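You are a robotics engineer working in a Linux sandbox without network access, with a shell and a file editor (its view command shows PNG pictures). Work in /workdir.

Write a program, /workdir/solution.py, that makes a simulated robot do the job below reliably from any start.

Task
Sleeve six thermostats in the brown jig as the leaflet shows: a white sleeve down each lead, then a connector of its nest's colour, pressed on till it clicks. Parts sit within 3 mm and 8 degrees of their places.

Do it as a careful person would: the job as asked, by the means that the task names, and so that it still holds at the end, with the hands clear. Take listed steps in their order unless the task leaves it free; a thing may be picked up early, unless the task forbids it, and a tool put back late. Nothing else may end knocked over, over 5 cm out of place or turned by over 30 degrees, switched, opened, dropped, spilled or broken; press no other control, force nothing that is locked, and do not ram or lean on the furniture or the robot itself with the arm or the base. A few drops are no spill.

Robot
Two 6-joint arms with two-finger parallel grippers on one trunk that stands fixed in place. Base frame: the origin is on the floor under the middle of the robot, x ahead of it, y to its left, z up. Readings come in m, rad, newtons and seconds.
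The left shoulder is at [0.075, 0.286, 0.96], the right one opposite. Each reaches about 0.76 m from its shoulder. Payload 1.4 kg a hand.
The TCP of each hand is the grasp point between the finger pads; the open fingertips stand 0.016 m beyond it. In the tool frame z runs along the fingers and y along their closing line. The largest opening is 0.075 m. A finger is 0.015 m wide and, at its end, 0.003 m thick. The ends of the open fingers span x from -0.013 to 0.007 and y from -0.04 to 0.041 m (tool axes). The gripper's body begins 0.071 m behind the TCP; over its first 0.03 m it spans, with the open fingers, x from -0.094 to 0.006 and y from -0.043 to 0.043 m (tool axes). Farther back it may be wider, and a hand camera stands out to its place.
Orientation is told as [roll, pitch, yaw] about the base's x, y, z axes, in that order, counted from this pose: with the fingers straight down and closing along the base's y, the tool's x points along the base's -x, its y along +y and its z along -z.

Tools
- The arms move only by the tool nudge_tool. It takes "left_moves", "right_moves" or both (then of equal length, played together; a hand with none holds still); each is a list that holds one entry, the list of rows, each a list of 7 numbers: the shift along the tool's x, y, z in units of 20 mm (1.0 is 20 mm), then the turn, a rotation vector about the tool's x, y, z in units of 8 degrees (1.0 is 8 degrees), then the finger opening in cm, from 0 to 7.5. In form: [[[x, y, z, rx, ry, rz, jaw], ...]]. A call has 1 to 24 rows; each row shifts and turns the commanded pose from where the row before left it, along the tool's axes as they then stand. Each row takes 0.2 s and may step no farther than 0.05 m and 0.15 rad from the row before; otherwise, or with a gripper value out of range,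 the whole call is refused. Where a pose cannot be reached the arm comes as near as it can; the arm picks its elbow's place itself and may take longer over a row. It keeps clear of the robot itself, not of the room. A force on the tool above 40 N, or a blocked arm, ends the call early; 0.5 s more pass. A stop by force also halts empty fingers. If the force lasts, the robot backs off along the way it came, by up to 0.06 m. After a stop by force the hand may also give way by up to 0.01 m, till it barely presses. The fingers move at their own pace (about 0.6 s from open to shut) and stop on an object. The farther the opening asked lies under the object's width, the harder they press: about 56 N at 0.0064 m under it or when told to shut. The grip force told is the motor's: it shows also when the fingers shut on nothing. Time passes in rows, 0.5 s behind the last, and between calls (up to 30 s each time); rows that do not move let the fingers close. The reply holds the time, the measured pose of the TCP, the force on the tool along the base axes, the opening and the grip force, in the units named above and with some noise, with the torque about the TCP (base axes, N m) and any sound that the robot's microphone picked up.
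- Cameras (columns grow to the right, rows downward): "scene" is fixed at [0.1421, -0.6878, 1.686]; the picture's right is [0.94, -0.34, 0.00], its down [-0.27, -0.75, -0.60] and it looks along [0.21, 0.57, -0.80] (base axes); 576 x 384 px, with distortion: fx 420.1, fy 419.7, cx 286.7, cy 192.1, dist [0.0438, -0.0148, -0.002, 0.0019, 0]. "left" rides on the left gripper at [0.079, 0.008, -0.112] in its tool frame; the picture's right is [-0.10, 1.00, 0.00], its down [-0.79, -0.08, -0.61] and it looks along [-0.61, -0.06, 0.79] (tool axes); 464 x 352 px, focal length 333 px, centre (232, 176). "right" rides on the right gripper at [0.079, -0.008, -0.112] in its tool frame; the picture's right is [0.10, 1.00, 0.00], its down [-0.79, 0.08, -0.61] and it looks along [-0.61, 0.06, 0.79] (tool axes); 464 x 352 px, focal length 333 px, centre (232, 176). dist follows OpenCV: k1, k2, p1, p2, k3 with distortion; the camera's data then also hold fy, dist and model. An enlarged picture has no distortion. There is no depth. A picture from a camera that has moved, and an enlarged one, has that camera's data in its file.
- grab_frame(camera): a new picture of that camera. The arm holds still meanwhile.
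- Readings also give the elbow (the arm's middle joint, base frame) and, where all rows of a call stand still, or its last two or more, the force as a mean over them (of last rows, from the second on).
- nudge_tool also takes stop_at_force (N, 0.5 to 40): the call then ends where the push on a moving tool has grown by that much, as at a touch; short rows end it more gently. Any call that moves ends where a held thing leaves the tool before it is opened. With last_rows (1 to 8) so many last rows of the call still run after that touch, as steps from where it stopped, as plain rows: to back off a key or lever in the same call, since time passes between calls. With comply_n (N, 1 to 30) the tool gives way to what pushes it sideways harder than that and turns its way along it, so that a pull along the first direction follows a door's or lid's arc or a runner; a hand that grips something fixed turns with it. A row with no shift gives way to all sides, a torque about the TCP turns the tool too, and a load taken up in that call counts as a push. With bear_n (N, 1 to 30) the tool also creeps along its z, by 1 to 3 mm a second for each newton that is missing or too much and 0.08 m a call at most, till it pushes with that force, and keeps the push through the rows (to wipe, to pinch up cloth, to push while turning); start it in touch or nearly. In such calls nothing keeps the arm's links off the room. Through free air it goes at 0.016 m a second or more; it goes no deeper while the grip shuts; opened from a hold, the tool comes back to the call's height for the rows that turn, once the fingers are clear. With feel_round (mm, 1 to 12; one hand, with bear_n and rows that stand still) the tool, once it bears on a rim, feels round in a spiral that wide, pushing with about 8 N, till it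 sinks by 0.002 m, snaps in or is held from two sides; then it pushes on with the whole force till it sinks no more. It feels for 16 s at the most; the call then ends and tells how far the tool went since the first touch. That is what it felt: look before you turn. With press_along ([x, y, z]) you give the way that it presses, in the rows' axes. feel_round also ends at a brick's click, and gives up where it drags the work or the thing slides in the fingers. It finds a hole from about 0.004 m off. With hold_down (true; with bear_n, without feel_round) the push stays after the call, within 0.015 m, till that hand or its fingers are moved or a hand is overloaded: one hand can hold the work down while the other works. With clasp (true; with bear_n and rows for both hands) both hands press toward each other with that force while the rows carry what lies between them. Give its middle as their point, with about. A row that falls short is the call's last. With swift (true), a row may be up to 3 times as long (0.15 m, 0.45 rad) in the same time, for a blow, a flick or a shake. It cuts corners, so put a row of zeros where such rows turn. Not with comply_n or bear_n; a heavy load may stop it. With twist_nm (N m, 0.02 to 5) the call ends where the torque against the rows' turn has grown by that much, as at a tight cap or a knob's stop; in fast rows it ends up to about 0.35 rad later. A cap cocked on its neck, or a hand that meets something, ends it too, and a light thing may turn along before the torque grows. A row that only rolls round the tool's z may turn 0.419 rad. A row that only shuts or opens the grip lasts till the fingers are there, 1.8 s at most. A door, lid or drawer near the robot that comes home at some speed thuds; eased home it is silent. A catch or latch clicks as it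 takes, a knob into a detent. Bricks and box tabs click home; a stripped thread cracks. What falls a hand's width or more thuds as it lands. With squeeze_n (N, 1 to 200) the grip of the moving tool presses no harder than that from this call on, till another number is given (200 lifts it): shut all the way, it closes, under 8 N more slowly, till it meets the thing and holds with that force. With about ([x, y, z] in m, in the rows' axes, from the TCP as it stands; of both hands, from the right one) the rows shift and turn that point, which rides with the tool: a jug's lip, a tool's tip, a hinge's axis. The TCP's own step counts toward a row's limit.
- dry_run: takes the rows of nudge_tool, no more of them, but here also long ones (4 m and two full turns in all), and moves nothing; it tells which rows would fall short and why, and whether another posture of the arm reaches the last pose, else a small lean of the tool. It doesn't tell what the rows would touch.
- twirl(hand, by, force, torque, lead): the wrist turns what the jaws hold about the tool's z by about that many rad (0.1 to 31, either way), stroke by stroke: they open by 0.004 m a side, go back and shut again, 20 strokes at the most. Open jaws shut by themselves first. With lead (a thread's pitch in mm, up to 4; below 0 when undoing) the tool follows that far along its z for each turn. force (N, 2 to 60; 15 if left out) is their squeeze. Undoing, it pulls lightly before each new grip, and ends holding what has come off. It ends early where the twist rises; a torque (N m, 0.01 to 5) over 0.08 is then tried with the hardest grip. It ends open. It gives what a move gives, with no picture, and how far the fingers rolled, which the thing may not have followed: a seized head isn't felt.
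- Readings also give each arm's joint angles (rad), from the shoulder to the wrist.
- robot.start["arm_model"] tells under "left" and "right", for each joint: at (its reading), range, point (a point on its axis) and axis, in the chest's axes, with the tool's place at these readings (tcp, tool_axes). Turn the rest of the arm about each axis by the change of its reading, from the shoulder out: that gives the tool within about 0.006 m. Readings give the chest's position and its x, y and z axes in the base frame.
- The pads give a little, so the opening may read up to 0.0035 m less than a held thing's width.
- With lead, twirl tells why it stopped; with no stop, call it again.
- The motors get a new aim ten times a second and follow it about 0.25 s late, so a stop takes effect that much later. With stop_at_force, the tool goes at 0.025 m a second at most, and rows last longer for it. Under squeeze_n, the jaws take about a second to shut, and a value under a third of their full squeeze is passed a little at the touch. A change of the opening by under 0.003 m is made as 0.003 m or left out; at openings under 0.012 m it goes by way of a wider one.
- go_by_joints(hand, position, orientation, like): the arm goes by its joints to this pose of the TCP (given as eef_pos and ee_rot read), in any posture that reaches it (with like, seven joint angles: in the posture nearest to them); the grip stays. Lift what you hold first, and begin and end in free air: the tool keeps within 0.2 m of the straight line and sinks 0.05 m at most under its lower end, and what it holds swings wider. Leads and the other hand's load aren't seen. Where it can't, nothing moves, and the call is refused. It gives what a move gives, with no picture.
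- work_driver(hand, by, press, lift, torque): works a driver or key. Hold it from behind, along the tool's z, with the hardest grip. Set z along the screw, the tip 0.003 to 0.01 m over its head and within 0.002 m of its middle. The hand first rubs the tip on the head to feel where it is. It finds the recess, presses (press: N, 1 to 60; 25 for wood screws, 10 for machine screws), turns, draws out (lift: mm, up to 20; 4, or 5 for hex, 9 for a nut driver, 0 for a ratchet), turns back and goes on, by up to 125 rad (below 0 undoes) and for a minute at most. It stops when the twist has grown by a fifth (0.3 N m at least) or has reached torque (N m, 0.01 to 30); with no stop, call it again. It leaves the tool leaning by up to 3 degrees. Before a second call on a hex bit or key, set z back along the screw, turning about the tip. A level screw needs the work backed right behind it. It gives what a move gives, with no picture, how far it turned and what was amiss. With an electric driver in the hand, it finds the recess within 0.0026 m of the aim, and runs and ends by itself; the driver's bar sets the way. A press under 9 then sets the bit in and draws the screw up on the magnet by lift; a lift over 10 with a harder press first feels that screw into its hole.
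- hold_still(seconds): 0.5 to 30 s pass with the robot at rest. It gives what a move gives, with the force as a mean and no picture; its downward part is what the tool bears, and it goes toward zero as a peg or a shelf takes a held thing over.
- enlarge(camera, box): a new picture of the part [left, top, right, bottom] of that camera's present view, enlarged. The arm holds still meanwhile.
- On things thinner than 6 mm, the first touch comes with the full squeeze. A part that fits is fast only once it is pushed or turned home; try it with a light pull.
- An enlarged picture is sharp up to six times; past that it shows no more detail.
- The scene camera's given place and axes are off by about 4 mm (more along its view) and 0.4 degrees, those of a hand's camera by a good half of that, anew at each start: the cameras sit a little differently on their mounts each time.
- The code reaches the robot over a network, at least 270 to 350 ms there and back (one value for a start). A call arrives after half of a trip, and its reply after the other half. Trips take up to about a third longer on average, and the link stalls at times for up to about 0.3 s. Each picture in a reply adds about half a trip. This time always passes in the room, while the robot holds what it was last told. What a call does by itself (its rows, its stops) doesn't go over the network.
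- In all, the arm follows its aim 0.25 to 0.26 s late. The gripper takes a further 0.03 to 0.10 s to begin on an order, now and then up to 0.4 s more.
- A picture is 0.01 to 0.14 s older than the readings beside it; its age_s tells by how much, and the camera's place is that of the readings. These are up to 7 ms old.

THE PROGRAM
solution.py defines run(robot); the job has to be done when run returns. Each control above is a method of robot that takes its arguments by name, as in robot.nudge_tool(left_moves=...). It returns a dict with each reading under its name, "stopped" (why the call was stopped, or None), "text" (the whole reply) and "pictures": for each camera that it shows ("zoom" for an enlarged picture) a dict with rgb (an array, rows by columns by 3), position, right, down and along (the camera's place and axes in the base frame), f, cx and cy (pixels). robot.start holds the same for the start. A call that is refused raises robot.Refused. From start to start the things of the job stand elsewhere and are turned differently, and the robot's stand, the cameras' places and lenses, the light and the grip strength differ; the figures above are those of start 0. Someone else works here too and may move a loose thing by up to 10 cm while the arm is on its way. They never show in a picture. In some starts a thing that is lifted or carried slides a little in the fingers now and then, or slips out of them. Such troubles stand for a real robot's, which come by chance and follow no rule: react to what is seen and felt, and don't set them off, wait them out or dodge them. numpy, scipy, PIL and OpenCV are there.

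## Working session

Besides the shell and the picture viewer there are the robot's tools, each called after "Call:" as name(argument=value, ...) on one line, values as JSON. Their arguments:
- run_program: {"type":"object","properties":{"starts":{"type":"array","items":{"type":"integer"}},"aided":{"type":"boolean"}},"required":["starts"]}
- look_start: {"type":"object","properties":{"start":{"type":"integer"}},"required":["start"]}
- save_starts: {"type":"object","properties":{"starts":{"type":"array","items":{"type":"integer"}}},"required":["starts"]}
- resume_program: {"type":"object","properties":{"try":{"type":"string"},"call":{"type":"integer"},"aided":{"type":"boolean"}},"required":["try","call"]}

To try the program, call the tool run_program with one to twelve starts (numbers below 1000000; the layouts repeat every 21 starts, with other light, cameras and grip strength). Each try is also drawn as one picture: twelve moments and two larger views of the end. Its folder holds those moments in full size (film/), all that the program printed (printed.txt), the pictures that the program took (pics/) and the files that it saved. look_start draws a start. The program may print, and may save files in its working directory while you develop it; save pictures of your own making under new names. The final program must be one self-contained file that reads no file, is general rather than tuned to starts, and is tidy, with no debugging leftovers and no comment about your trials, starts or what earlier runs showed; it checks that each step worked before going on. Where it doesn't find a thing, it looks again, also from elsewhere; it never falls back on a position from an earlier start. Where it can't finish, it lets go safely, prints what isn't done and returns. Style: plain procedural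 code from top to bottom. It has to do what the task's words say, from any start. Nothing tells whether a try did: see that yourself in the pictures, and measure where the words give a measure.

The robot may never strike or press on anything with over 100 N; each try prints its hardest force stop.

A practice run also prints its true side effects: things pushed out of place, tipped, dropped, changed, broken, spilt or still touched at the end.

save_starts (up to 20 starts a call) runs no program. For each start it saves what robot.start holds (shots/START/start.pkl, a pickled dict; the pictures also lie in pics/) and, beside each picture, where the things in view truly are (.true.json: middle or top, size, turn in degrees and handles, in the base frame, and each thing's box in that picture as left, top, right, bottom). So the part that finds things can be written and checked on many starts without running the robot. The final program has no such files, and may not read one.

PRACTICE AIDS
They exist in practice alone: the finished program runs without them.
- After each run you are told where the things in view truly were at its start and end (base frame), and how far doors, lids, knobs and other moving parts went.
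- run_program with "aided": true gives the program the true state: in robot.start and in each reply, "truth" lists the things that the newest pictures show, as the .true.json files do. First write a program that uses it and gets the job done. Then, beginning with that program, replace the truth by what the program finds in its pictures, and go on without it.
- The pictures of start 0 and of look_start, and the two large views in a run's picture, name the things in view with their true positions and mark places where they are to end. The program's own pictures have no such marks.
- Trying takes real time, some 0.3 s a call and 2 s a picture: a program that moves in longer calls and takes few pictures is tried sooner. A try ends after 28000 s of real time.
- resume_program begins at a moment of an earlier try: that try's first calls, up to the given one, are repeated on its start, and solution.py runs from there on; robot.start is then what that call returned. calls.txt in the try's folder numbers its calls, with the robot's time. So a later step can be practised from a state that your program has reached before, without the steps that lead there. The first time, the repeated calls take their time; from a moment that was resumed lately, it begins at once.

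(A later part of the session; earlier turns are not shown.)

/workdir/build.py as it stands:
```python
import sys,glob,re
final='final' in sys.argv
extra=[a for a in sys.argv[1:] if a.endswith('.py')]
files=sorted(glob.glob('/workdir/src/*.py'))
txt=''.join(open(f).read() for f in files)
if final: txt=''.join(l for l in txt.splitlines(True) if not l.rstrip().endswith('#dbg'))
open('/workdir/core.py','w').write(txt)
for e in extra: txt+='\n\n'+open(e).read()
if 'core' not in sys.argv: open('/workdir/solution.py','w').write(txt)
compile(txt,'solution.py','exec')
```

```bash
cd /workdir && python3 build.py x0.py x1.py && cp solution.py solution_dev050.py && rm -rf src_bak9 && cp -r src src_bak9 && tail -40 solution.py | cut -c1-200; df -h /workdir | tail -1
```

```text
def seen(name=''):
    return [t for t in world['robot'].last.get('truth',[]) if name in t['name']]
def view_pose(a,T,dist,yaw,pitch,up=0.0):
    R=tool_axes(yaw,pitch);d=R@a['mount'][1]@unit(np.array([0,-up,1]));return T-d*dist-R@a['mount'][0],R
def show(name=''):
    log(*['\n   %s %s yaw %s tilt %s z %s'%(t['name'][-12:],t['centre'],t['yaw'],t['tilt'],t['foot_top_z']) for t in seen(name)])

def parts5():
    o=np.array([-0.0045,-0.001,0]);P=[]
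    for x,y,yaw in ((0.478,0.196,160),(0.632,0.037,178),(0.585,0.182,124),(0.432,-0.044,-168),(0.692,0.234,-1),(0.402,0.019,-120)):
        P.append(dict(kind='thermostat',colour='yellow',frame=(np.array([x,y,0.74])+o,yawed(yaw*DEG))))
    for h in HOLDER_SLEEVES:P.append(dict(kind='sleeve',frame=(placed(world['holder'],h-16*MM*UP),np.eye(3))))
    for c,p,yaw in (('red',(0.486,-0.074,0.753),-153),('blue',(0.369,-0.328,0.745),162),('yellow',(0.508,-0.117,0.759),48),('blue',(0.503,-0.274,0.745),178),('red',(0.373,-0.223,0.745),-81),('yellow',
        R=yawed(yaw*DEG)@turn(np.array([0,np.pi/2,0]));P.append(dict(kind='connector',colour=c,frame=(np.array(p)+o-0.013*R[:,2],R)))
    world['parts']=P;return P
def say(r,a):
    log(r['stopped'],'tcp',tool_pose(a)[0]*1000,'F',a['force'],'open',a['opening']*1000,r[a['side']+'_gripper_force'],'lag',(a['aim'][0]-a['reading'][0])*1000,[l[:300] for l in r['text'].splitlines() 

def near(name,p,d=0.04):
    T=world['robot'].grab_frame(camera='scene').get('truth',[])
    log(*['%s %s yaw %s tilt %s z %s'%(t['name'][-12:],t['centre'],t['yaw'],t['tilt'],t['foot_top_z']) for t in T if name in t['name'] and norm(flat(np.array(t['centre'])-p))<d])


import sys
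def checkpoint(name):
    dump(name+'.pkl');world['robot'].hold_still(seconds=0.5);log('CHECKPOINT',name)
real_run=run
def guarded(robot,f):
    np.set_printoptions(linewidth=250,suppress=True,precision=2)
    out=sys.stdout;sys.stdout=open('log.txt','w')
    try:f()
    except Exception:
        traceback.print_exc(file=sys.stdout);print('EXC',traceback.format_exc().splitlines()[-1],file=out)
    sys.stdout.flush()
    t=open('log.txt').read()
    print('cpu %.0f'%time.process_time(),'nests',[len(in_nest(n)) for n in range(6)],'good',sum(bool(p.get('good')) for p in world['parts']),'troubles',t.count('TROUBLE'),'lost',t.count('LOST'),'amiss
    dump('end.pkl')
def run(robot):
    pickle.dump(robot.start,open('start.pkl','wb'))
    guarded(robot,lambda:real_run(Wrap(robot,robot.start)))
/dev/vda        252G   26G   56G  32% /
```

Call:
run_program(starts=[5019,5021,5023,5025,5026,5027,5028,5029,5032,5034,5036,5039])

```text
start 5019: the program ran to its end; ended at 2449 s after 1469 calls; force stops 0; side effects: none; picture: runs/050_start5019/film.png
truly, at the start (base frame, m): stiff-lead thermostat middle [0.552, -0.102, 0.787], turned 48.0 degrees; short sleeve middle [0.537, -0.213, 0.777], turned -90.0 degrees; stiff-lead thermostat middle [0.636, 0.177, 0.787], turned -151.0 degrees; short sleeve middle [0.537, -0.255, 0.777], turned -90.0 degrees; stiff-lead thermostat middle [0.387, -0.083, 0.787], turned -96.0 degrees; short sleeve middle [0.537, -0.297, 0.777], turned -90.0 degrees; stiff-lead thermostat middle [0.323, 0.098, 0.787], turned -108.0 degrees; short sleeve middle [0.581, -0.213, 0.777], turned -90.0 degrees; stiff-lead thermostat middle [0.283, 0.157, 0.787], turned 101.0 degrees; short sleeve middle [0.581, -0.255, 0.777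], turned -90.0 degrees; stiff-lead thermostat middle [0.387, 0.212, 0.787], turned 1.0 degrees; short sleeve middle [0.581, -0.297, 0.777], turned -90.0 degrees; red connector middle [0.637, -0.335, 0.745], turned 13.0 degrees; blue connector middle [0.629, -0.055, 0.745], turned 39.0 degrees; yellow connector middle [0.362, 0.027, 0.745], turned 59.0 degrees; blue connector middle [0.556, -0.348, 0.745], turned -8.0 degrees
truly, at the end (base frame, m): stiff-lead thermostat middle [0.486, -0.024, 0.796], turned -90.0 degrees; short sleeve middle [0.486, 0.12, 0.791], turned -86.0 degrees; stiff-lead thermostat middle [0.486, 0.024, 0.796], turned -90.0 degrees; short sleeve middle [0.485, 0.024, 0.791], turned -60.0 degrees; stiff-lead thermostat middle [0.485, 0.121, 0.796], turned -90.0 degrees; short sleeve middle [0.485, -0.072, 0.791], turned -57.0 degrees; stiff-lead thermostat middle [0.485, -0.12, 0.796], turned -90.0 degrees; short sleeve middle [0.486, 0.073, 0.791], turned -100.0 degrees; stiff-lead thermostat middle [0.485, -0.072, 0.796], turned -90.0 degrees; short sleeve middle [0.485, -0.025, 0.791], turned -41.0 degrees; stiff-lead thermostat middle [0.486, 0.073, 0.796], turned -90.0 degrees; short sleeve middle [0.486, -0.121, 0.791], turned -49.0 degrees; red connector middle [0.485, 0.121, 0.845], turned -113.0 degrees; blue connector middle [0.485, 0.073, 0.845], turned -180.0 degrees; yellow connector middle [0.486, 0.024, 0.845], turned -164.0 degrees; blue connector middle [0.485, -0.024, 0.845], turned 147.0 degrees
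cpu 258 nests [3, 3, 3, 3, 3, 3] good 18 troubles 1 lost 0 amiss 0 clock 2448 aside 5

start 5021: the program ran to its end; ended at 2364 s after 1437 calls; force stops 0; side effects: none; picture: runs/050_start5021/film.png
truly, at the start (base frame, m): stiff-lead thermostat middle [0.469, 0.213, 0.787], turned -51.0 degrees; short sleeve middle [0.537, -0.213, 0.777], turned -90.0 degrees; stiff-lead thermostat middle [0.554, 0.103, 0.787], turned 153.0 degrees; short sleeve middle [0.537, -0.255, 0.777], turned -90.0 degrees; stiff-lead thermostat middle [0.558, -0.068, 0.787], turned 0.0 degrees; short sleeve middle [0.537, -0.297, 0.777], turned -90.0 degrees; stiff-lead thermostat middle [0.588, 0.231, 0.787], turned -131.0 degrees; short sleeve middle [0.581, -0.213, 0.777], turned -90.0 degrees; stiff-lead thermostat middle [0.4, 0.379, 0.787], turned 1.0 degrees; short sleeve middle [0.581, -0.255, 0.777], turned -90.0 degrees; stiff-lead thermostat middle [0.357, 0.28, 0.787], turned 65.0 degrees; short sleeve middle [0.581, -0.297, 0.777], turned -90.0 degrees; red connector middle [0.401, -0.012, 0.745], turned 156.0 degrees; blue connector middle [0.457, -0.028, 0.759], turned 146.0 degrees; yellow connector middle [0.425, 0.018, 0.745], turned 133.0 degrees; blue connector middle [0.628, -0.265, 0.745], turned 72.0 degrees
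truly, at the end (base frame, m): stiff-lead thermostat middle [0.485, 0.025, 0.796], turned -90.0 degrees; short sleeve middle [0.484, 0.12, 0.791], turned -88.0 degrees; stiff-lead thermostat middle [0.485, 0.073, 0.796], turned -90.0 degrees; short sleeve middle [0.485, 0.025, 0.791], turned -90.0 degrees; stiff-lead thermostat middle [0.485, -0.071, 0.796], turned -90.0 degrees; short sleeve middle [0.485, -0.072, 0.791], turned -59.0 degrees; stiff-lead thermostat middle [0.485, -0.024, 0.796], turned -90.0 degrees; short sleeve middle [0.485, 0.073, 0.791], turned -100.0 degrees; stiff-lead thermostat middle [0.485, -0.12, 0.796], turned -91.0 degrees; short sleeve middle [0.486, -0.024, 0.791], turned -75.0 degrees; stiff-lead thermostat middle [0.485, 0.12, 0.796], turned -89.0 degrees; short sleeve middle [0.484, -0.12, 0.791], turned -53.0 degrees; red connector middle [0.484, 0.12, 0.845], turned 171.0 degrees; blue connector middle [0.485, 0.073, 0.845], turned -172.0 degrees; yellow connector middle [0.485, -0.12, 0.845], turned -153.0 degrees; blue connector middle [0.485, -0.024, 0.845], turned 179.0 degrees
cpu 238 nests [3, 3, 3, 3, 3, 3] good 18 troubles 2 lost 0 amiss 0 clock 2364 aside 4

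start 5023: the program ran to its end; ended at 2382 s after 1406 calls; force stops 0; side effects: none; picture: runs/050_start5023/film.png
truly, at the start (base frame, m): stiff-lead thermostat middle [0.536, 0.358, 0.787], turned 132.0 degrees; short sleeve middle [0.537, -0.213, 0.777], turned -90.0 degrees; stiff-lead thermostat middle [0.522, 0.188, 0.787], turned 20.0 degrees; short sleeve middle [0.537, -0.255, 0.777], turned -90.0 degrees; stiff-lead thermostat middle [0.65, 0.205, 0.787], turned -178.0 degrees; short sleeve middle [0.537, -0.297, 0.777], turned -90.0 degrees; stiff-lead thermostat middle [0.418, -0.081, 0.787], turned 47.0 degrees; short sleeve middle [0.581, -0.213, 0.777], turned -90.0 degrees; stiff-lead thermostat middle [0.518, 0.285, 0.787], turned 154.0 degrees; short sleeve middle [0.581, -0.255, 0.777], turned -90.0 degrees; stiff-lead thermostat middle [0.392, 0.077, 0.787], turned 114.0 degrees; short sleeve middle [0.581, -0.297, 0.777], turned -90.0 degrees; red connector middle [0.438, 0.087, 0.745], turned -16.0 degrees; blue connector middle [0.601, -0.149, 0.745], turned -14.0 degrees; yellow connector middle [0.534, -0.352, 0.745], turned -65.0 degrees; blue connector middle [0.4, -0.286, 0.745], turned 24.0 degrees
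truly, at the end (base frame, m): stiff-lead thermostat middle [0.485, -0.072, 0.796], turned -90.0 degrees; short sleeve middle [0.485, 0.024, 0.791], turned -59.0 degrees; short sleeve middle [0.485, -0.073, 0.791], turned -99.0 degrees; stiff-lead thermostat middle [0.485, -0.12, 0.796], turned -90.0 degrees; stiff-lead thermostat middle [0.485, -0.024, 0.796], turned -90.0 degrees; short sleeve middle [0.485, -0.023, 0.791], turned -68.0 degrees; stiff-lead thermostat middle [0.485, 0.024, 0.796], turned -90.0 degrees; short sleeve middle [0.485, -0.121, 0.791], turned -98.0 degrees; yellow connector middle [0.485, -0.12, 0.845], turned 166.0 degrees; blue connector middle [0.485, -0.024, 0.845], turned -171.0 degrees; red connector middle [0.485, -0.072, 0.845], turned 167.0 degrees; yellow connector middle [0.485, 0.025, 0.845], turned 174.0 degrees
cpu 245 nests [3, 3, 3, 3, 3, 3] good 18 troubles 5 lost 0 amiss 0 clock 2382 aside 4

start 5025: the program ran to its end; ended at 2617 s after 1534 calls; force stops 0; side effects: none; picture: runs/050_start5025/film.png
truly, at the start (base frame, m): stiff-lead thermostat middle [0.722, -0.36, 0.787], turned -72.0 degrees; short sleeve middle [0.229, -0.601, 0.777], turned -135.0 degrees; stiff-lead thermostat middle [0.48, -0.465, 0.787], turned -39.0 degrees; short sleeve middle [0.199, -0.631, 0.777], turned -135.0 degrees; stiff-lead thermostat middle [0.461, -0.006, 0.787], turned -2.0 degrees; short sleeve middle [0.17, -0.66, 0.777], turned -135.0 degrees; stiff-lead thermostat middle [0.277, -0.161, 0.787], turned 94.0 degrees; short sleeve middle [0.26, -0.632, 0.777], turned -135.0 degrees; stiff-lead thermostat middle [0.356, -0.482, 0.787], turned 49.0 degrees; short sleeve middle [0.231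, -0.662, 0.777], turned -135.0 degrees; stiff-lead thermostat middle [0.659, -0.355, 0.787], turned 50.0 degrees; short sleeve middle [0.201, -0.692, 0.777], turned -135.0 degrees; red connector middle [0.206, -0.394, 0.745], turned -166.0 degrees; blue connector middle [0.283, -0.599, 0.744], turned 59.0 degrees; yellow connector middle [0.224, -0.743, 0.745], turned -46.0 degrees; blue connector middle [0.079, -0.554, 0.745], turned -60.0 degrees
truly, at the end (base frame, m): stiff-lead thermostat middle [0.326, -0.43, 0.796], turned -135.0 degrees; short sleeve middle [0.428, -0.328, 0.791], turned -94.0 degrees; stiff-lead thermostat middle [0.394, -0.363, 0.796], turned -135.0 degrees; short sleeve middle [0.359, -0.397, 0.791], turned -145.0 degrees; stiff-lead thermostat middle [0.359, -0.397, 0.796], turned -135.0 degrees; short sleeve middle [0.293, -0.465, 0.791], turned -122.0 degrees; stiff-lead thermostat middle [0.258, -0.499, 0.796], turned -135.0 degrees; short sleeve middle [0.394, -0.363, 0.791], turned -142.0 degrees; stiff-lead thermostat middle [0.428, -0.328, 0.796], turned -135.0 degrees; short sleeve middle [0.326, -0.43, 0.791], turned -159.0 degrees; stiff-lead thermostat middle [0.292, -0.465, 0.796], turned -135.0 degrees; short sleeve middle [0.258, -0.5, 0.791], turned -134.0 degrees; red connector middle [0.292, -0.465, 0.845], turned 173.0 degrees; blue connector middle [0.394, -0.363, 0.845], turned -38.0 degrees; yellow connector middle [0.359, -0.397, 0.845], turned 100.0 degrees; blue connector middle [0.326, -0.43, 0.845], turned 96.0 degrees
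cpu 266 nests [3, 3, 3, 3, 3, 3] good 18 troubles 6 lost 1 amiss 1 clock 2617 aside 7

start 5026: the program ran to its end; ended at 2747 s after 1596 calls; force stops 0; side effects: none; picture: runs/050_start5026/film.png
truly, at the start (base frame, m): stiff-lead thermostat middle [0.29, -0.164, 0.787], turned 11.0 degrees; short sleeve middle [0.264, -0.495, 0.777], turned -135.0 degrees; stiff-lead thermostat middle [0.537, -0.147, 0.787], turned 94.0 degrees; short sleeve middle [0.235, -0.525, 0.777], turned -135.0 degrees; stiff-lead thermostat middle [0.456, -0.055, 0.787], turned 6.0 degrees; short sleeve middle [0.205, -0.554, 0.777], turned -135.0 degrees; stiff-lead thermostat middle [0.583, -0.271, 0.787], turned 112.0 degrees; short sleeve middle [0.296, -0.526, 0.777], turned -135.0 degrees; stiff-lead thermostat middle [0.64, -0.006, 0.787], turned 114.0 degrees; short sleeve middle [0.266, -0.556, 0.777], turned -135.0 degrees; stiff-lead thermostat middle [0.516, 0.013, 0.787], turned 106.0 degrees; short sleeve middle [0.236, -0.585, 0.777], turned -135.0 degrees; red connector middle [0.434, -0.234, 0.759], turned -176.0 degrees; blue connector middle [0.19, -0.577, 0.745], turned -44.0 degrees; yellow connector middle [0.389, -0.37, 0.745], turned -105.0 degrees; blue connector middle [0.219, -0.298, 0.745], turned 141.0 degrees
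truly, at the end (base frame, m): stiff-lead thermostat middle [0.429, -0.257, 0.796], turned -135.0 degrees; short sleeve middle [0.464, -0.223, 0.791], turned -98.0 degrees; stiff-lead thermostat middle [0.463, -0.222, 0.796], turned -136.0 degrees; short sleeve middle [0.396, -0.292, 0.791], turned -166.0 degrees; stiff-lead thermostat middle [0.327, -0.359, 0.796], turned -135.0 degrees; short sleeve middle [0.327, -0.358, 0.791], turned -159.0 degrees; stiff-lead thermostat middle [0.395, -0.291, 0.796], turned -135.0 degrees; short sleeve middle [0.429, -0.257, 0.791], turned -136.0 degrees; stiff-lead thermostat middle [0.294, -0.393, 0.796], turned -135.0 degrees; short sleeve middle [0.361, -0.323, 0.791], turned -154.0 degrees; stiff-lead thermostat middle [0.361, -0.324, 0.796], turned -135.0 degrees; short sleeve middle [0.294, -0.392, 0.791], turned 179.0 degrees; red connector middle [0.463, -0.223, 0.845], turned 133.0 degrees; yellow connector middle [0.396, -0.291, 0.845], turned 144.0 degrees; blue connector middle [0.43, -0.257, 0.845], turned 134.0 degrees; red connector middle [0.327, -0.359, 0.845], turned 121.0 degrees
cpu 286 nests [3, 3, 3, 2, 3, 3] good 17 troubles 6 lost 0 amiss 0 clock 2747 aside 4

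start 5027: the program ran to its end; ended at 2406 s after 1404 calls; force stops 0; side effects: none; picture: runs/050_start5027/film.png
truly, at the start (base frame, m): stiff-lead thermostat middle [0.398, -0.087, 0.787], turned -73.0 degrees; short sleeve middle [0.37, -0.389, 0.777], turned -135.0 degrees; stiff-lead thermostat middle [0.711, -0.039, 0.787], turned -40.0 degrees; short sleeve middle [0.341, -0.419, 0.777], turned -135.0 degrees; stiff-lead thermostat middle [0.732, 0.037, 0.787], turned -150.0 degrees; short sleeve middle [0.311, -0.448, 0.777], turned -135.0 degrees; stiff-lead thermostat middle [0.495, -0.293, 0.787], turned 16.0 degrees; short sleeve middle [0.402, -0.42, 0.777], turned -135.0 degrees; stiff-lead thermostat middle [0.488, 0.05, 0.787], turned 66.0 degrees; short sleeve middle [0.372, -0.45, 0.777], turned -135.0 degrees; stiff-lead thermostat middle [0.664, -0.099, 0.787], turned 120.0 degrees; short sleeve middle [0.342, -0.479, 0.777], turned -135.0 degrees; red connector middle [0.517, -0.141, 0.759], turned -54.0 degrees; blue connector middle [0.329, -0.283, 0.745], turned 110.0 degrees; yellow connector middle [0.415, -0.353, 0.745], turned -143.0 degrees; blue connector middle [0.412, -0.468, 0.745], turned 54.0 degrees
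truly, at the end (base frame, m): stiff-lead thermostat middle [0.467, -0.219, 0.796], turned -135.0 degrees; short sleeve middle [0.569, -0.116, 0.791], turned -135.0 degrees; stiff-lead thermostat middle [0.569, -0.116, 0.796], turned -136.0 degrees; short sleeve middle [0.467, -0.219, 0.791], turned -145.0 degrees; stiff-lead thermostat middle [0.732, 0.037, 0.787], turned -150.0 degrees; short sleeve middle [0.399, -0.287, 0.791], turned -155.0 degrees; stiff-lead thermostat middle [0.434, -0.252, 0.796], turned -135.0 degrees; short sleeve middle [0.501, -0.184, 0.791], turned -63.0 degrees; stiff-lead thermostat middle [0.502, -0.184, 0.796], turned -135.0 degrees; short sleeve middle [0.434, -0.252, 0.791], turned -145.0 degrees; stiff-lead thermostat middle [0.399, -0.287, 0.796], turned -135.0 degrees; short sleeve middle [0.342, -0.479, 0.777], turned -135.0 degrees; red connector middle [0.517, -0.141, 0.759], turned -54.0 degrees; blue connector middle [0.467, -0.219, 0.845], turned 149.0 degrees; yellow connector middle [0.399, -0.287, 0.845], turned 158.0 degrees; blue connector middle [0.412, -0.468, 0.745], turned 54.0 degrees
cpu 274 nests [2, 0, 3, 3, 3, 3] good 14 troubles 11 lost 0 amiss 0 clock 2406 aside 4

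start 5028: the program ran to its end; ended at 2218 s after 1318 calls; force stops 0; side effects: none; picture: runs/050_start5028/film.png
truly, at the start (base frame, m): stiff-lead thermostat middle [0.615, 0.074, 0.787], turned 51.0 degrees; short sleeve middle [0.537, -0.163, 0.777], turned -90.0 degrees; stiff-lead thermostat middle [0.297, 0.27, 0.787], turned 110.0 degrees; stiff-lead thermostat middle [0.357, 0.251, 0.787], turned -29.0 degrees; stiff-lead thermostat middle [0.449, 0.357, 0.787], turned -147.0 degrees; short sleeve middle [0.581, -0.163, 0.777], turned -90.0 degrees; stiff-lead thermostat middle [0.636, 0.307, 0.787], turned -2.0 degrees; short sleeve middle [0.581, -0.205, 0.777], turned -90.0 degrees; stiff-lead thermostat middle [0.551, 0.224, 0.787], turned 9.0 degrees; red connector middle [0.521, -0.115, 0.745], turned 24.0 degrees; blue connector middle [0.488, -0.314, 0.745], turned 81.0 degrees; yellow connector middle [0.554, -0.128, 0.745], turned 167.0 degrees; blue connector middle [0.561, -0.289, 0.745], turned -74.0 degrees; red connector middle [0.377, 0.004, 0.745], turned 94.0 degrees; yellow connector middle [0.651, -0.226, 0.745], turned -102.0 degrees; ceramic spacer middle [0.455, 0.516, 0.767], turned -90.0 degrees
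truly, at the end (base frame, m): stiff-lead thermostat middle [0.486, 0.074, 0.796], turned -90.0 degrees; stiff-lead thermostat middle [0.485, 0.123, 0.796], turned -90.0 degrees; stiff-lead thermostat middle [0.485, 0.17, 0.796], turned -90.0 degrees; short sleeve middle [0.485, -0.022, 0.791], turned -82.0 degrees; stiff-lead thermostat middle [0.486, -0.069, 0.796], turned -90.0 degrees; stiff-lead thermostat middle [0.485, -0.021, 0.796], turned -90.0 degrees; stiff-lead thermostat middle [0.486, 0.026, 0.796], turned -90.0 degrees; short sleeve middle [0.486, -0.069, 0.791], turned -52.0 degrees; blue connector middle [0.485, 0.026, 0.845], turned 157.0 degrees; red connector middle [0.485, -0.021, 0.845], turned 173.0 degrees; yellow connector middle [0.486, -0.069, 0.845], turned 153.0 degrees; ceramic spacer middle [0.455, 0.516, 0.767], turned -90.0 degrees; ceramic spacer middle [0.455, 0.56, 0.767], turned -90.0 degrees; ceramic spacer middle [0.455, 0.604, 0.767], turned -90.0 degrees; red stop ring middle [0.503, 0.516, 0.766], turned -90.0 degrees; adjusting spindle middle [0.551, 0.516, 0.768], turned -90.0 degrees
cpu 227 nests [3, 3, 3, 3, 3, 3] good 18 troubles 1 lost 0 amiss 0 clock 2218 aside 2

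start 5029: the program ran to its end; ended at 2509 s after 1541 calls; force stops 0; side effects: none; picture: runs/050_start5029/film.png
truly, at the start (base frame, m): stiff-lead thermostat middle [0.6, 0.101, 0.787], turned 14.0 degrees; short sleeve middle [0.537, -0.163, 0.777], turned -90.0 degrees; stiff-lead thermostat middle [0.375, 0.089, 0.787], turned 25.0 degrees; short sleeve middle [0.537, -0.205, 0.777], turned -90.0 degrees; stiff-lead thermostat middle [0.638, 0.157, 0.787], turned 66.0 degrees; short sleeve middle [0.537, -0.247, 0.777], turned -90.0 degrees; stiff-lead thermostat middle [0.498, 0.419, 0.787], turned 83.0 degrees; short sleeve middle [0.581, -0.163, 0.777], turned -90.0 degrees; stiff-lead thermostat middle [0.547, 0.161, 0.787], turned 85.0 degrees; short sleeve middle [0.581, -0.205, 0.777], turned -90.0 degrees; stiff-lead thermostat middle [0.54, 0.349, 0.787], turned 155.0 degrees; short sleeve middle [0.581, -0.247, 0.777], turned -90.0 degrees; red connector middle [0.413, -0.034, 0.745], turned -118.0 degrees; blue connector middle [0.369, 0.15, 0.745], turned 59.0 degrees; yellow connector middle [0.432, -0.076, 0.745], turned -24.0 degrees; blue connector middle [0.395, -0.197, 0.745], turned -126.0 degrees
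truly, at the end (base frame, m): stiff-lead thermostat middle [0.484, -0.023, 0.796], turned -90.0 degrees; short sleeve middle [0.486, 0.17, 0.791], turned -80.0 degrees; stiff-lead thermostat middle [0.485, 0.17, 0.796], turned -90.0 degrees; short sleeve middle [0.486, 0.074, 0.791], turned -142.0 degrees; stiff-lead thermostat middle [0.485, 0.026, 0.796], turned -90.0 degrees; short sleeve middle [0.484, -0.022, 0.791], turned -67.0 degrees; stiff-lead thermostat middle [0.485, -0.071, 0.796], turned -90.0 degrees; short sleeve middle [0.486, 0.122, 0.791], turned -79.0 degrees; stiff-lead thermostat middle [0.486, 0.074, 0.796], turned -90.0 degrees; short sleeve middle [0.485, 0.026, 0.791], turned -66.0 degrees; stiff-lead thermostat middle [0.486, 0.121, 0.796], turned -90.0 degrees; short sleeve middle [0.485, -0.071, 0.791], turned -112.0 degrees; red connector middle [0.486, 0.17, 0.845], turned 118.0 degrees; blue connector middle [0.485, 0.122, 0.845], turned -165.0 degrees; yellow connector middle [0.486, 0.074, 0.845], turned -151.0 degrees; blue connector middle [0.485, 0.026, 0.845], turned -175.0 degrees
cpu 254 nests [3, 3, 3, 3, 3, 3] good 18 troubles 2 lost 0 amiss 0 clock 2509 aside 5

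start 5032: the program ran to its end; ended at 2626 s after 1567 calls; force stops 0; side effects: none; picture: runs/050_start5032/film.png
truly, at the start (base frame, m): stiff-lead thermostat middle [0.57, -0.042, 0.787], turned -59.0 degrees; short sleeve middle [0.537, -0.313, 0.777], turned -90.0 degrees; stiff-lead thermostat middle [0.701, 0.176, 0.787], turned 52.0 degrees; short sleeve middle [0.537, -0.355, 0.777], turned -90.0 degrees; stiff-lead thermostat middle [0.33, 0.107, 0.787], turned 26.0 degrees; short sleeve middle [0.537, -0.397, 0.777], turned -90.0 degrees; stiff-lead thermostat middle [0.251, 0.038, 0.787], turned -111.0 degrees; short sleeve middle [0.581, -0.313, 0.777], turned -90.0 degrees; stiff-lead thermostat middle [0.404, 0.062, 0.787], turned -47.0 degrees; short sleeve middle [0.581, -0.355, 0.777], turned -90.0 degrees; stiff-lead thermostat middle [0.496, 0.145, 0.787], turned 107.0 degrees; short sleeve middle [0.581, -0.397, 0.777], turned -90.0 degrees; red connector middle [0.401, -0.287, 0.745], turned -5.0 degrees; blue connector middle [0.678, -0.42, 0.745], turned -29.0 degrees; yellow connector middle [0.526, -0.243, 0.745], turned 77.0 degrees; blue connector middle [0.43, -0.203, 0.745], turned 127.0 degrees
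truly, at the end (base frame, m): stiff-lead thermostat middle [0.485, -0.077, 0.796], turned -90.0 degrees; short sleeve middle [0.486, 0.02, 0.791], turned -60.0 degrees; stiff-lead thermostat middle [0.484, -0.172, 0.796], turned -90.0 degrees; short sleeve middle [0.485, -0.077, 0.791], turned -113.0 degrees; stiff-lead thermostat middle [0.486, -0.124, 0.796], turned -90.0 degrees; short sleeve middle [0.484, -0.172, 0.791], turned -83.0 degrees; stiff-lead thermostat middle [0.486, -0.028, 0.796], turned -90.0 degrees; short sleeve middle [0.486, -0.029, 0.791], turned -65.0 degrees; stiff-lead thermostat middle [0.486, 0.02, 0.796], turned -90.0 degrees; short sleeve middle [0.486, -0.124, 0.791], turned -118.0 degrees; stiff-lead thermostat middle [0.485, -0.221, 0.796], turned -90.0 degrees; short sleeve middle [0.485, -0.221, 0.791], turned -60.0 degrees; red connector middle [0.484, -0.172, 0.845], turned 174.0 degrees; blue connector middle [0.485, -0.124, 0.845], turned -120.0 degrees; yellow connector middle [0.485, -0.22, 0.845], turned 168.0 degrees; blue connector middle [0.485, -0.028, 0.845], turned 174.0 degrees
cpu 272 nests [3, 3, 3, 3, 3, 3] good 18 troubles 2 lost 0 amiss 0 clock 2626 aside 7

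start 5034: the program ran to its end; ended at 2315 s after 1355 calls; force stops 2, the hardest at 62 N; side effects: none; picture: runs/050_start5034/film.png
truly, at the start (base frame, m): stiff-lead thermostat middle [0.512, -0.122, 0.787], turned 23.0 degrees; short sleeve middle [0.229, -0.53, 0.777], turned -135.0 degrees; stiff-lead thermostat middle [0.562, -0.296, 0.787], turned -49.0 degrees; short sleeve middle [0.199, -0.56, 0.777], turned -135.0 degrees; stiff-lead thermostat middle [0.449, -0.424, 0.787], turned -83.0 degrees; short sleeve middle [0.17, -0.59, 0.777], turned -135.0 degrees; stiff-lead thermostat middle [0.618, -0.205, 0.787], turned -113.0 degrees; short sleeve middle [0.26, -0.561, 0.777], turned -135.0 degrees; stiff-lead thermostat middle [0.389, 0.007, 0.787], turned -4.0 degrees; short sleeve middle [0.231, -0.591, 0.777], turned -135.0 degrees; stiff-lead thermostat middle [0.648, -0.131, 0.787], turned -88.0 degrees; short sleeve middle [0.201, -0.621, 0.777], turned -135.0 degrees; blue connector middle [0.307, -0.574, 0.745], turned 119.0 degrees; yellow connector middle [0.352, -0.326, 0.756], turned -83.0 degrees; blue connector middle [0.119, -0.644, 0.745], turned 180.0 degrees; red connector middle [0.438, -0.474, 0.745], turned 130.0 degrees
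truly, at the end (base frame, m): stiff-lead thermostat middle [0.292, -0.393, 0.796], turned -135.0 degrees; short sleeve middle [0.427, -0.257, 0.791], turned -151.0 degrees; stiff-lead thermostat middle [0.427, -0.258, 0.796], turned -135.0 degrees; short sleeve middle [0.359, -0.327, 0.791], turned -158.0 degrees; stiff-lead thermostat middle [0.395, -0.292, 0.796], turned -135.0 degrees; short sleeve middle [0.293, -0.394, 0.791], turned 178.0 degrees; stiff-lead thermostat middle [0.258, -0.427, 0.796], turned -135.0 degrees; short sleeve middle [0.394, -0.292, 0.791], turned -145.0 degrees; stiff-lead thermostat middle [0.326, -0.361, 0.796], turned -135.0 degrees; short sleeve middle [0.326, -0.361, 0.791], turned -167.0 degrees; stiff-lead thermostat middle [0.36, -0.326, 0.796], turned -135.0 degrees; short sleeve middle [0.259, -0.427, 0.791], turned 162.0 degrees; red connector middle [0.427, -0.258, 0.845], turned 129.0 degrees; blue connector middle [0.395, -0.292, 0.845], turned 74.0 degrees; yellow connector middle [0.36, -0.326, 0.845], turned 142.0 degrees; blue connector middle [0.326, -0.361, 0.845], turned 118.0 degrees
cpu 245 nests [3, 3, 3, 3, 3, 3] good 18 troubles 8 lost 0 amiss 0 clock 2315 aside 3

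start 5036: the program ran to its end; ended at 2134 s after 1305 calls; force stops 0; side effects: none; picture: runs/050_start5036/film.png
truly, at the start (base frame, m): stiff-lead thermostat middle [0.452, -0.355, 0.787], turned -80.0 degrees; short sleeve middle [0.3, -0.46, 0.777], turned -135.0 degrees; stiff-lead thermostat middle [0.725, -0.207, 0.787], turned -111.0 degrees; short sleeve middle [0.27, -0.489, 0.777], turned -135.0 degrees; stiff-lead thermostat middle [0.354, -0.1, 0.787], turned 120.0 degrees; short sleeve middle [0.24, -0.519, 0.777], turned -135.0 degrees; stiff-lead thermostat middle [0.603, -0.139, 0.787], turned 138.0 degrees; short sleeve middle [0.331, -0.491, 0.777], turned -135.0 degrees; stiff-lead thermostat middle [0.486, -0.026, 0.787], turned -86.0 degrees; short sleeve middle [0.301, -0.52, 0.777], turned -135.0 degrees; stiff-lead thermostat middle [0.549, -0.056, 0.787], turned 155.0 degrees; short sleeve middle [0.272, -0.55, 0.777], turned -135.0 degrees; red connector middle [0.316, -0.278, 0.745], turned 17.0 degrees; blue connector middle [0.215, -0.579, 0.745], turned -77.0 degrees; yellow connector middle [0.524, -0.34, 0.745], turned -2.0 degrees; blue connector middle [0.353, -0.265, 0.745], turned -41.0 degrees
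truly, at the end (base frame, m): stiff-lead thermostat middle [0.499, -0.187, 0.796], turned -135.0 degrees; short sleeve middle [0.498, -0.186, 0.791], turned -100.0 degrees; stiff-lead thermostat middle [0.397, -0.289, 0.796], turned -135.0 degrees; short sleeve middle [0.43, -0.255, 0.791], turned -168.0 degrees; stiff-lead thermostat middle [0.464, -0.221, 0.796], turned -135.0 degrees; short sleeve middle [0.363, -0.322, 0.791], turned -156.0 degrees; stiff-lead thermostat middle [0.431, -0.255, 0.796], turned -135.0 degrees; short sleeve middle [0.464, -0.221, 0.791], turned -147.0 degrees; stiff-lead thermostat middle [0.33, -0.357, 0.796], turned -135.0 degrees; short sleeve middle [0.397, -0.289, 0.791], turned -160.0 degrees; stiff-lead thermostat middle [0.363, -0.323, 0.796], turned -135.0 degrees; short sleeve middle [0.329, -0.357, 0.791], turned -159.0 degrees; red connector middle [0.498, -0.187, 0.845], turned 167.0 degrees; blue connector middle [0.397, -0.289, 0.845], turned 137.0 degrees; yellow connector middle [0.431, -0.255, 0.845], turned 134.0 degrees; blue connector middle [0.464, -0.221, 0.845], turned 167.0 degrees
cpu 239 nests [3, 3, 3, 3, 3, 3] good 18 troubles 1 lost 0 amiss 0 clock 2134 aside 4

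start 5039: the program ran to its end; ended at 2575 s after 1478 calls; force stops 0; side effects: none; picture: runs/050_start5039/film.png
truly, at the start (base frame, m): stiff-lead thermostat middle [0.503, 0.304, 0.787], turned -178.0 degrees; stiff-lead thermostat middle [0.36, 0.331, 0.787], turned 175.0 degrees; stiff-lead thermostat middle [0.309, 0.061, 0.787], turned -16.0 degrees; short sleeve middle [0.537, -0.247, 0.777], turned -90.0 degrees; stiff-lead thermostat middle [0.6, 0.002, 0.787], turned -10.0 degrees; stiff-lead thermostat middle [0.568, 0.415, 0.787], turned -153.0 degrees; stiff-lead thermostat middle [0.577, 0.295, 0.787], turned -91.0 degrees; red connector middle [0.397, -0.147, 0.745], turned -15.0 degrees; blue connector middle [0.465, 0.045, 0.759], turned 17.0 degrees; yellow connector middle [0.399, 0.017, 0.745], turned 96.0 degrees; blue connector middle [0.492, -0.09, 0.759], turned 163.0 degrees; red connector middle [0.65, -0.292, 0.745], turned -123.0 degrees; yellow connector middle [0.627, -0.165, 0.745], turned -175.0 degrees
truly, at the end (base frame, m): stiff-lead thermostat middle [0.485, 0.171, 0.796], turned -90.0 degrees; stiff-lead thermostat middle [0.485, 0.122, 0.796], turned -90.0 degrees; short sleeve middle [0.485, -0.021, 0.791], turned 174.0 degrees; stiff-lead thermostat middle [0.485, -0.07, 0.796], turned -90.0 degrees; short sleeve middle [0.485, 0.073, 0.791], turned -97.0 degrees; stiff-lead thermostat middle [0.485, 0.026, 0.796], turned -90.0 degrees; short sleeve middle [0.485, -0.071, 0.791], turned 1.0 degrees; stiff-lead thermostat middle [0.485, 0.074, 0.796], turned -90.0 degrees; stiff-lead thermostat middle [0.485, -0.022, 0.796], turned -91.0 degrees; short sleeve middle [0.485, 0.025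, 0.791], turned -60.0 degrees; red connector middle [0.485, -0.022, 0.845], turned 159.0 degrees; yellow connector middle [0.485, -0.07, 0.845], turned -179.0 degrees; ceramic spacer middle [0.455, 0.516, 0.767], turned -90.0 degrees; ceramic spacer middle [0.455, 0.56, 0.767], turned -90.0 degrees; red stop ring middle [0.503, 0.516, 0.766], turned -90.0 degrees; adjusting spindle middle [0.551, 0.516, 0.768], turned -90.0 degrees
cpu 260 nests [3, 3, 3, 3, 3, 3] good 18 troubles 4 lost 0 amiss 1 clock 2575 aside 3
```

```bash
cd /workdir && for s in 5026 5027; do echo == $s; grep -E "TAKE|ASIDE|AMISS|LOST|SEARCH|STRAY|PRESS AGAIN|TROUBLE|STOPPED|TEXT|CHECKPOINT|Not done" runs/050_start$s/log.txt | cut -c1-150; done
```

```text
== 5026
  72.7 CHECKPOINT thermostat
  72.7 SEARCH connector
 201.8 TAKE connector red right cost 0.11 pitch -15.0 grip [-12.37   0.02  19.19] 20.0
 224.1 ASIDE connector [ 379.84 -172.95  747.5 ]
 264.5 TAKE connector blue right cost 0.52 pitch -30.0 grip [-12.86   0.     9.  ] 20.0
 291.4 ASIDE connector [ 285.13 -269.15  747.5 ]
 329.7 TAKE thermostat yellow right cost 0.08 pitch 25.0 grip [ 0.  0. 35.] 22.4
 408.6 TAKE thermostat yellow right cost 0.08 pitch 25.0 grip [ 0.  0. 35.] 22.4
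 488.2 TAKE thermostat yellow right cost 0.12 pitch 17.5 grip [ 0.  0. 35.] 22.4
 578.5 TAKE thermostat yellow right cost 0.44 pitch 25.0 grip [ 0.  0. 47.] 22.4
 662.9 TAKE thermostat yellow right cost 5.78 pitch 25.0 grip [ 0.  0. 60.] 22.4
 758.9 TAKE thermostat yellow right cost 0.91 pitch 47.5 grip [ 0.  0. 35.] 22.4
 776.7 ASIDE thermostat [531.07 -59.24 740.  ]
 810.2 TAKE thermostat yellow right cost 1.86 pitch -12.5 grip [ 0.  0. 35.] 22.4
 885.5 CHECKPOINT sleeve
 941.8 TAKE sleeve None right cost 0.41 pitch 25.0 grip [ 0.  0. 55.] 25.0
1036.4 TAKE sleeve None right cost 0.49 pitch 25.0 grip [ 0.  0. 55.] 25.0
1128.5 TAKE sleeve None right cost 0.41 pitch 25.0 grip [ 0.  0. 55.] 25.0
1211.0 TAKE sleeve None right cost 0.41 pitch 25.0 grip [ 0.  0. 55.] 25.0
1296.1 TAKE sleeve None right cost 0.41 pitch 25.0 grip [ 0.  0. 55.] 25.0
1380.2 TAKE sleeve None right cost 0.77 pitch 25.0 grip [ 0.  0. 55.] 25.0
1452.6 CHECKPOINT connector
1462.2 TAKE connector yellow right cost 0.22 pitch -22.5 grip [13.08 -0.   20.47] 20.0
1539.0    TEXT nudge_tool ['heard: snap']
1566.0 TAKE connector red right cost 0.0 pitch -15.0 grip [-13.01  -0.    18.86] 20.0
1641.4    TEXT nudge_tool ['heard: snap']
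1666.2 TAKE connector blue right cost 0.03 pitch -15.0 grip [-13.01  -0.    18.86] 20.0
1727.7    TEXT nudge_tool ['heard: snap']
1759.0 TAKE connector red right cost 2.19 pitch -15.0 grip [-13.01   0.    18.86] 20.0
1822.0    TEXT nudge_tool ['heard: snap']
1860.4 TROUBLE: a connector is no longer where it was
1866.0 TROUBLE: a connector does not show where it should
1897.5 TAKE connector blue right cost 4.89 pitch -20.0 grip [13.09  8.45 13.  ] 37.0
1934.9 TROUBLE: the fingers came down on something over the connector
1970.2 TAKE connector yellow right cost 4.7 pitch -7.5 grip [14.36  5.05 17.2 ] 14.0
1994.3 TROUBLE: the fingers came down on something over the connector
2010.3 TROUBLE: a connector does not show where it should
2038.6 TAKE connector yellow right cost 4.84 pitch -10.0 grip [12.8   6.26 13.  ] 37.0
2077.8 ASIDE connector [ 264.79 -126.35  747.5 ]
2134.8 TAKE connector blue right cost 7.5 pitch -30.0 grip [12.86 10.5  13.  ] 37.0
2169.0 TROUBLE: the fingers came down on something over the connector
2180.8 TAKE connector yellow right cost 1.5 pitch -30.0 grip [-12.86  -0.    22.  ] 20.0
2251.9    TEXT nudge_tool ['heard: snap']
2282.2 SEARCH connector
2427.7 SEARCH connector
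2571.2 SEARCH connector
Not done: nest 4: connector missing
== 5027
  78.0 CHECKPOINT thermostat
  78.0 SEARCH connector
 221.3 TROUBLE: a connector does not show where it should
 237.4 TROUBLE: a connector does not show where it should
 259.4 TAKE connector red right cost 0.54 pitch -0.0 grip [12.  -0.  15.5] 20.0
 285.3 ASIDE connector [ 358.93 -179.87  747.5 ]
 320.0 TAKE connector yellow right cost 0.6 pitch 7.5 grip [12.78  0.   17.2 ] 20.0
 349.8 ASIDE connector [ 265.61 -200.27  747.5 ]
 381.7 TAKE connector yellow right cost 0.86 pitch 22.5 grip [-13.46  -0.    10.53] 20.0
 408.0 ASIDE connector [485.97 -52.35 747.5 ]
 442.9 TAKE thermostat yellow right cost 0.25 pitch 17.5 grip [ 0.  0. 35.] 22.4
 534.9 TROUBLE: a connector does not show where it should
 551.3 TROUBLE: a connector does not show where it should
 551.3 SEARCH thermostat
 581.9 TROUBLE: a connector does not show where it should
 581.9 SEARCH thermostat
 615.5 TROUBLE: a connector does not show where it should
 615.5 SEARCH thermostat
 646.1 TROUBLE: a connector does not show where it should
 646.1 SEARCH thermostat
 671.0 TAKE thermostat yellow right cost 4.52 pitch 40.0 grip [ 0.  0. 47.] 22.4
 768.2 TAKE thermostat yellow right cost 3.48 pitch 17.5 grip [ 0.  0. 35.] 22.4
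 848.4 TAKE thermostat yellow right cost 2.4 pitch 62.5 grip [ 0.  0. 75.] 22.4
 866.0 ASIDE thermostat [ 605.06 -230.84  740.  ]
 902.2 TAKE thermostat yellow right cost 5.59 pitch 25.0 grip [ 0.  0. 35.] 22.4
1005.3 TAKE thermostat yellow right cost 8.05 pitch -5.0 grip [ 0.  0. 35.] 22.4
1088.9 TROUBLE in fit: the thermostat did not go into its nest
1127.2 SEARCH thermostat
1127.2 SEARCH thermostat
1127.2 SEARCH thermostat
1127.2 SEARCH thermostat
1127.2 SEARCH thermostat
1127.2 SEARCH thermostat
1127.2 SEARCH thermostat
1127.2 SEARCH thermostat
1127.2 SEARCH thermostat
1127.2 SEARCH thermostat
1127.2 SEARCH thermostat
1127.2 CHECKPOINT sleeve
1176.1 TAKE sleeve None right cost 0.56 pitch 25.0 grip [ 0.  0. 55.] 25.0
1276.3 TAKE sleeve None right cost 0.83 pitch 25.0 grip [ 0.  0. 55.] 25.0
1372.8 TAKE sleeve None right cost 0.69 pitch 25.0 grip [ 0.  0. 55.] 25.0
1462.7 TAKE sleeve None right cost 0.41 pitch 25.0 grip [ 0.  0. 55.] 25.0
1545.7 TAKE sleeve None right cost 0.41 pitch 25.0 grip [ 0.  0. 55.] 25.0
1632.0 CHECKPOINT connector
1647.4 TROUBLE: a connector does not show where it should
1657.1 TAKE connector blue right cost 0.0 pitch -15.0 grip [-13.01  -0.    18.86] 20.0
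1731.6    TEXT nudge_tool ['heard: snap']
1764.4 TAKE connector yellow right cost 0.03 pitch -15.0 grip [-13.01   0.    18.86] 20.0
1840.0    TEXT nudge_tool ['heard: snap']
1869.9 TAKE connector red right cost 0.0 pitch -15.0 grip [-13.01  -0.    18.86] 20.0
1945.1    TEXT nudge_tool ['heard: snap']
1972.8 TAKE connector yellow right cost 0.2 pitch -22.5 grip [13.08  0.   20.47] 20.0
2042.9    TEXT nudge_tool ['heard: snap']
2063.6 SEARCH connector
2216.0 TROUBLE: a connector does not show where it should
2232.9 TROUBLE: a connector does not show where it should
2232.9 SEARCH connector
Not done: nest 1: connector missing; nest 2: thermostat missing; nest 2: sleeve missing; nest 2: connector missing
```

```bash
cd /workdir && for s in 5019 5021 5023 5025 5028 5029 5032 5034 5036 5039; do echo == $s; grep -E "AMISS|LOST|SEARCH|STRAY|PRESS AGAIN|TROUBLE|STOPPED|TEXT|Not done" runs/050_start$s/log.txt | cut -c1-150; done
```

```text
== 5019
  83.6 SEARCH thermostat
 123.6 STRAY [ 553.62 -299.83  765.    606.65 -310.74  765.  ] None
 127.0 STRAY [ 553.45 -260.34  765.    650.31 -255.69  745.  ] None
 631.5 TROUBLE in fit: the thermostat did not go into its nest
1696.2    TEXT nudge_tool ['heard: snap']
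1804.3    TEXT nudge_tool ['heard: snap']
1914.9    TEXT nudge_tool ['heard: snap']
2023.1    TEXT nudge_tool ['heard: snap']
2273.5    TEXT nudge_tool ['heard: snap']
2384.6    TEXT nudge_tool ['heard: snap']
== 5021
 476.1 TROUBLE in fit: the thermostat did not go into its nest
 609.5 SEARCH thermostat
1462.2 TROUBLE: the connector is not between the fingers
1552.4    TEXT nudge_tool ['heard: snap']
1735.0    TEXT nudge_tool ['heard: snap']
1847.0    TEXT nudge_tool ['heard: snap']
2003.4    TEXT nudge_tool ['heard: snap']
2178.4    TEXT nudge_tool ['heard: snap']
2296.7    TEXT nudge_tool ['heard: snap']
== 5023
 169.9 TROUBLE: the connector is not between the fingers
 177.5 TROUBLE: a connector is no longer where it was
 263.9 TROUBLE in fit: the thermostat did not go into its nest
 705.8 TROUBLE: a thermostat is no longer where it was
1687.6    TEXT nudge_tool ['heard: snap']
1806.7    TEXT nudge_tool ['heard: snap']
1913.8 TROUBLE: a connector is no longer where it was
1985.8    TEXT nudge_tool ['heard: snap']
2104.9    TEXT nudge_tool ['heard: snap']
2205.8    TEXT nudge_tool ['heard: snap']
2316.9    TEXT nudge_tool ['heard: snap']
== 5025
 866.7    TEXT nudge_tool ['heard: thud', 'stopped in row 6 (right hand): the held thing left the tool; the commanded pose is now the measured one']
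 868.6 STOPPED right stopped in row 6 (right hand): the held thing left the tool; the commanded pose is now the measured one [ 0.1 -1.1  2.5]
 868.6 TROUBLE in fit: a part slipped out of the right hand
 868.6 TROUBLE: a part slipped out of the right hand
 868.6 LOST over its nest thermostat [ 349.7  -400.5   812.49]
 890.5 AMISS thermostat 2 [None, None, None]
 895.9 TROUBLE: a thermostat is no longer where it was
 895.9 SEARCH thermostat
 923.4 STRAY [ 257.98 -374.27  745.    269.36 -289.35  745.  ] ('thermostat', array([ 262., -370.,  749.,  273., -287.,  749.]))
1103.4 TROUBLE in fit: the thermostat did not go into its nest
1237.5 TROUBLE in fit: the end of the sleeve does not show
1851.4    TEXT nudge_tool ['heard: snap']
1963.8    TEXT nudge_tool ['heard: snap']
2084.2    TEXT nudge_tool ['heard: snap']
2189.4    TEXT nudge_tool ['heard: snap']
2216.0 TROUBLE: a connector is no longer where it was
2460.9    TEXT nudge_tool ['heard: snap']
2563.0    TEXT nudge_tool ['heard: snap']
== 5028
1568.8    TEXT nudge_tool ['heard: snap']
1684.2 TROUBLE in fit: the connector did not go onto the lead
1721.0    TEXT nudge_tool ['heard: snap']
1831.3    TEXT nudge_tool ['heard: snap']
1930.5    TEXT nudge_tool ['heard: snap']
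2041.6    TEXT nudge_tool ['heard: snap']
2157.7    TEXT nudge_tool ['heard: snap']
== 5029
 840.2 TROUBLE in fit: the thermostat did not go into its nest
1236.6 TROUBLE in fit: the sleeve did not go onto the lead
1882.4    TEXT nudge_tool ['heard: snap']
2003.0    TEXT nudge_tool ['heard: snap']
2116.8    TEXT nudge_tool ['heard: snap']
2210.5    TEXT nudge_tool ['heard: snap']
2322.0    TEXT nudge_tool ['heard: snap']
2455.1    TEXT nudge_tool ['heard: snap']
== 5032
 629.0    TEXT nudge_tool ["left hand out of reach, approached as far as the arm can: row 1 (row 1: the arm can't take that pose from this posture; sh
 634.5    TEXT nudge_tool ['left hand out of reach, approached as far as the arm can: row 1 (row 1: joint 4 at its end (1 is at the shoulder); short b
 636.8    TEXT nudge_tool ['left hand out of reach, approached as far as the arm can: row 1 (row 1: joint 4 at its end (1 is at the shoulder); short b
 655.1    TEXT nudge_tool ["left hand out of reach, approached as far as the arm can: row 12 (row 12: the arm can't take that pose from this posture; 
 678.6 TROUBLE in fit: the thermostat did not go into its nest
 684.0 TROUBLE: the thermostat could not be fitted
1921.8    TEXT nudge_tool ['heard: snap']
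2048.0    TEXT nudge_tool ['heard: snap']
2183.7    TEXT nudge_tool ['heard: snap']
2296.7    TEXT nudge_tool ['heard: snap']
2399.5    TEXT nudge_tool ['heard: snap']
2569.5    TEXT nudge_tool ['heard: snap']
== 5034
  74.1 SEARCH connector
 148.3 TROUBLE: no free way for the right arm
 447.4 TROUBLE in fit: the thermostat did not go into its nest
 560.2 TROUBLE: the thermostat did not come along
1245.8    TEXT nudge_tool ['stopped in row 1 (right hand): the force on the tool passed its limit at 62 N (the readings are from after the stop); the 
1247.0 STOPPED right stopped in row 1 (right hand): the force on the tool passed its limit at 62 N (the readings are from after the stop); the command
1647.8    TEXT nudge_tool ['heard: snap']
1756.5    TEXT nudge_tool ['heard: snap']
1871.4    TEXT nudge_tool ['heard: snap']
1903.0 TROUBLE: a connector is no longer where it was
1911.1 TROUBLE: a connector is no longer where it was
1941.7 TROUBLE: the fingers came down on something over the connector
2016.1    TEXT nudge_tool ['heard: snap']
2101.2    TEXT nudge_tool ['heard: snap']
2149.7 TROUBLE: the fingers came down on something over the connector
2170.9    TEXT nudge_tool ['stopped in row 2 (right hand): the force on the tool passed its limit at 42 N (the readings are from after the stop); the 
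2172.1 STOPPED right stopped in row 2 (right hand): the force on the tool passed its limit at 42 N (the readings are from after the stop); the command
2172.1 TROUBLE: the right hand met something
2260.5    TEXT nudge_tool ['heard: snap']
== 5036
 492.7 SEARCH thermostat
 524.7 STRAY [ 339.08 -146.18  745.    343.22  -77.25  745.  ] None
1155.3 TROUBLE in fit: the end of the sleeve does not show
1589.0    TEXT nudge_tool ['heard: snap']
1686.7    TEXT nudge_tool ['heard: snap']
1793.6    TEXT nudge_tool ['heard: snap']
1902.5    TEXT nudge_tool ['heard: snap']
1996.8    TEXT nudge_tool ['heard: snap']
2081.8    TEXT nudge_tool ['heard: snap']
== 5039
1120.8 TROUBLE in fit: the end of the sleeve does not show
1491.1 TROUBLE in fit: the sleeve did not go onto the lead
1683.1 TROUBLE: the connector is not between the fingers
1772.2    TEXT nudge_tool ['heard: snap']
1903.0    TEXT nudge_tool ['heard: snap']
2076.0 AMISS connector 1 [np.False_, np.False_, np.False_]
2076.0 PRESS AGAIN 1 left
2092.9    TEXT nudge_tool ['heard: snap']
2202.4    TEXT nudge_tool ['heard: snap']
2328.5    TEXT nudge_tool ['heard: snap']
2385.3    TEXT nudge_tool ["right hand out of reach, approached as far as the arm can: row 1 (row 1: the arm can't take that pose from this posture; s
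2387.2    TEXT nudge_tool ["right hand out of reach, approached as far as the arm can: row 1 (row 1: the arm can't take that pose from this posture; s
2398.7    TEXT nudge_tool ["right hand out of reach, approached as far as the arm can: row 1 (row 1: the arm can't take that pose from this posture; s
2409.5 TROUBLE: the fingers did not close on the connector
2515.0    TEXT nudge_tool ['heard: snap']
```

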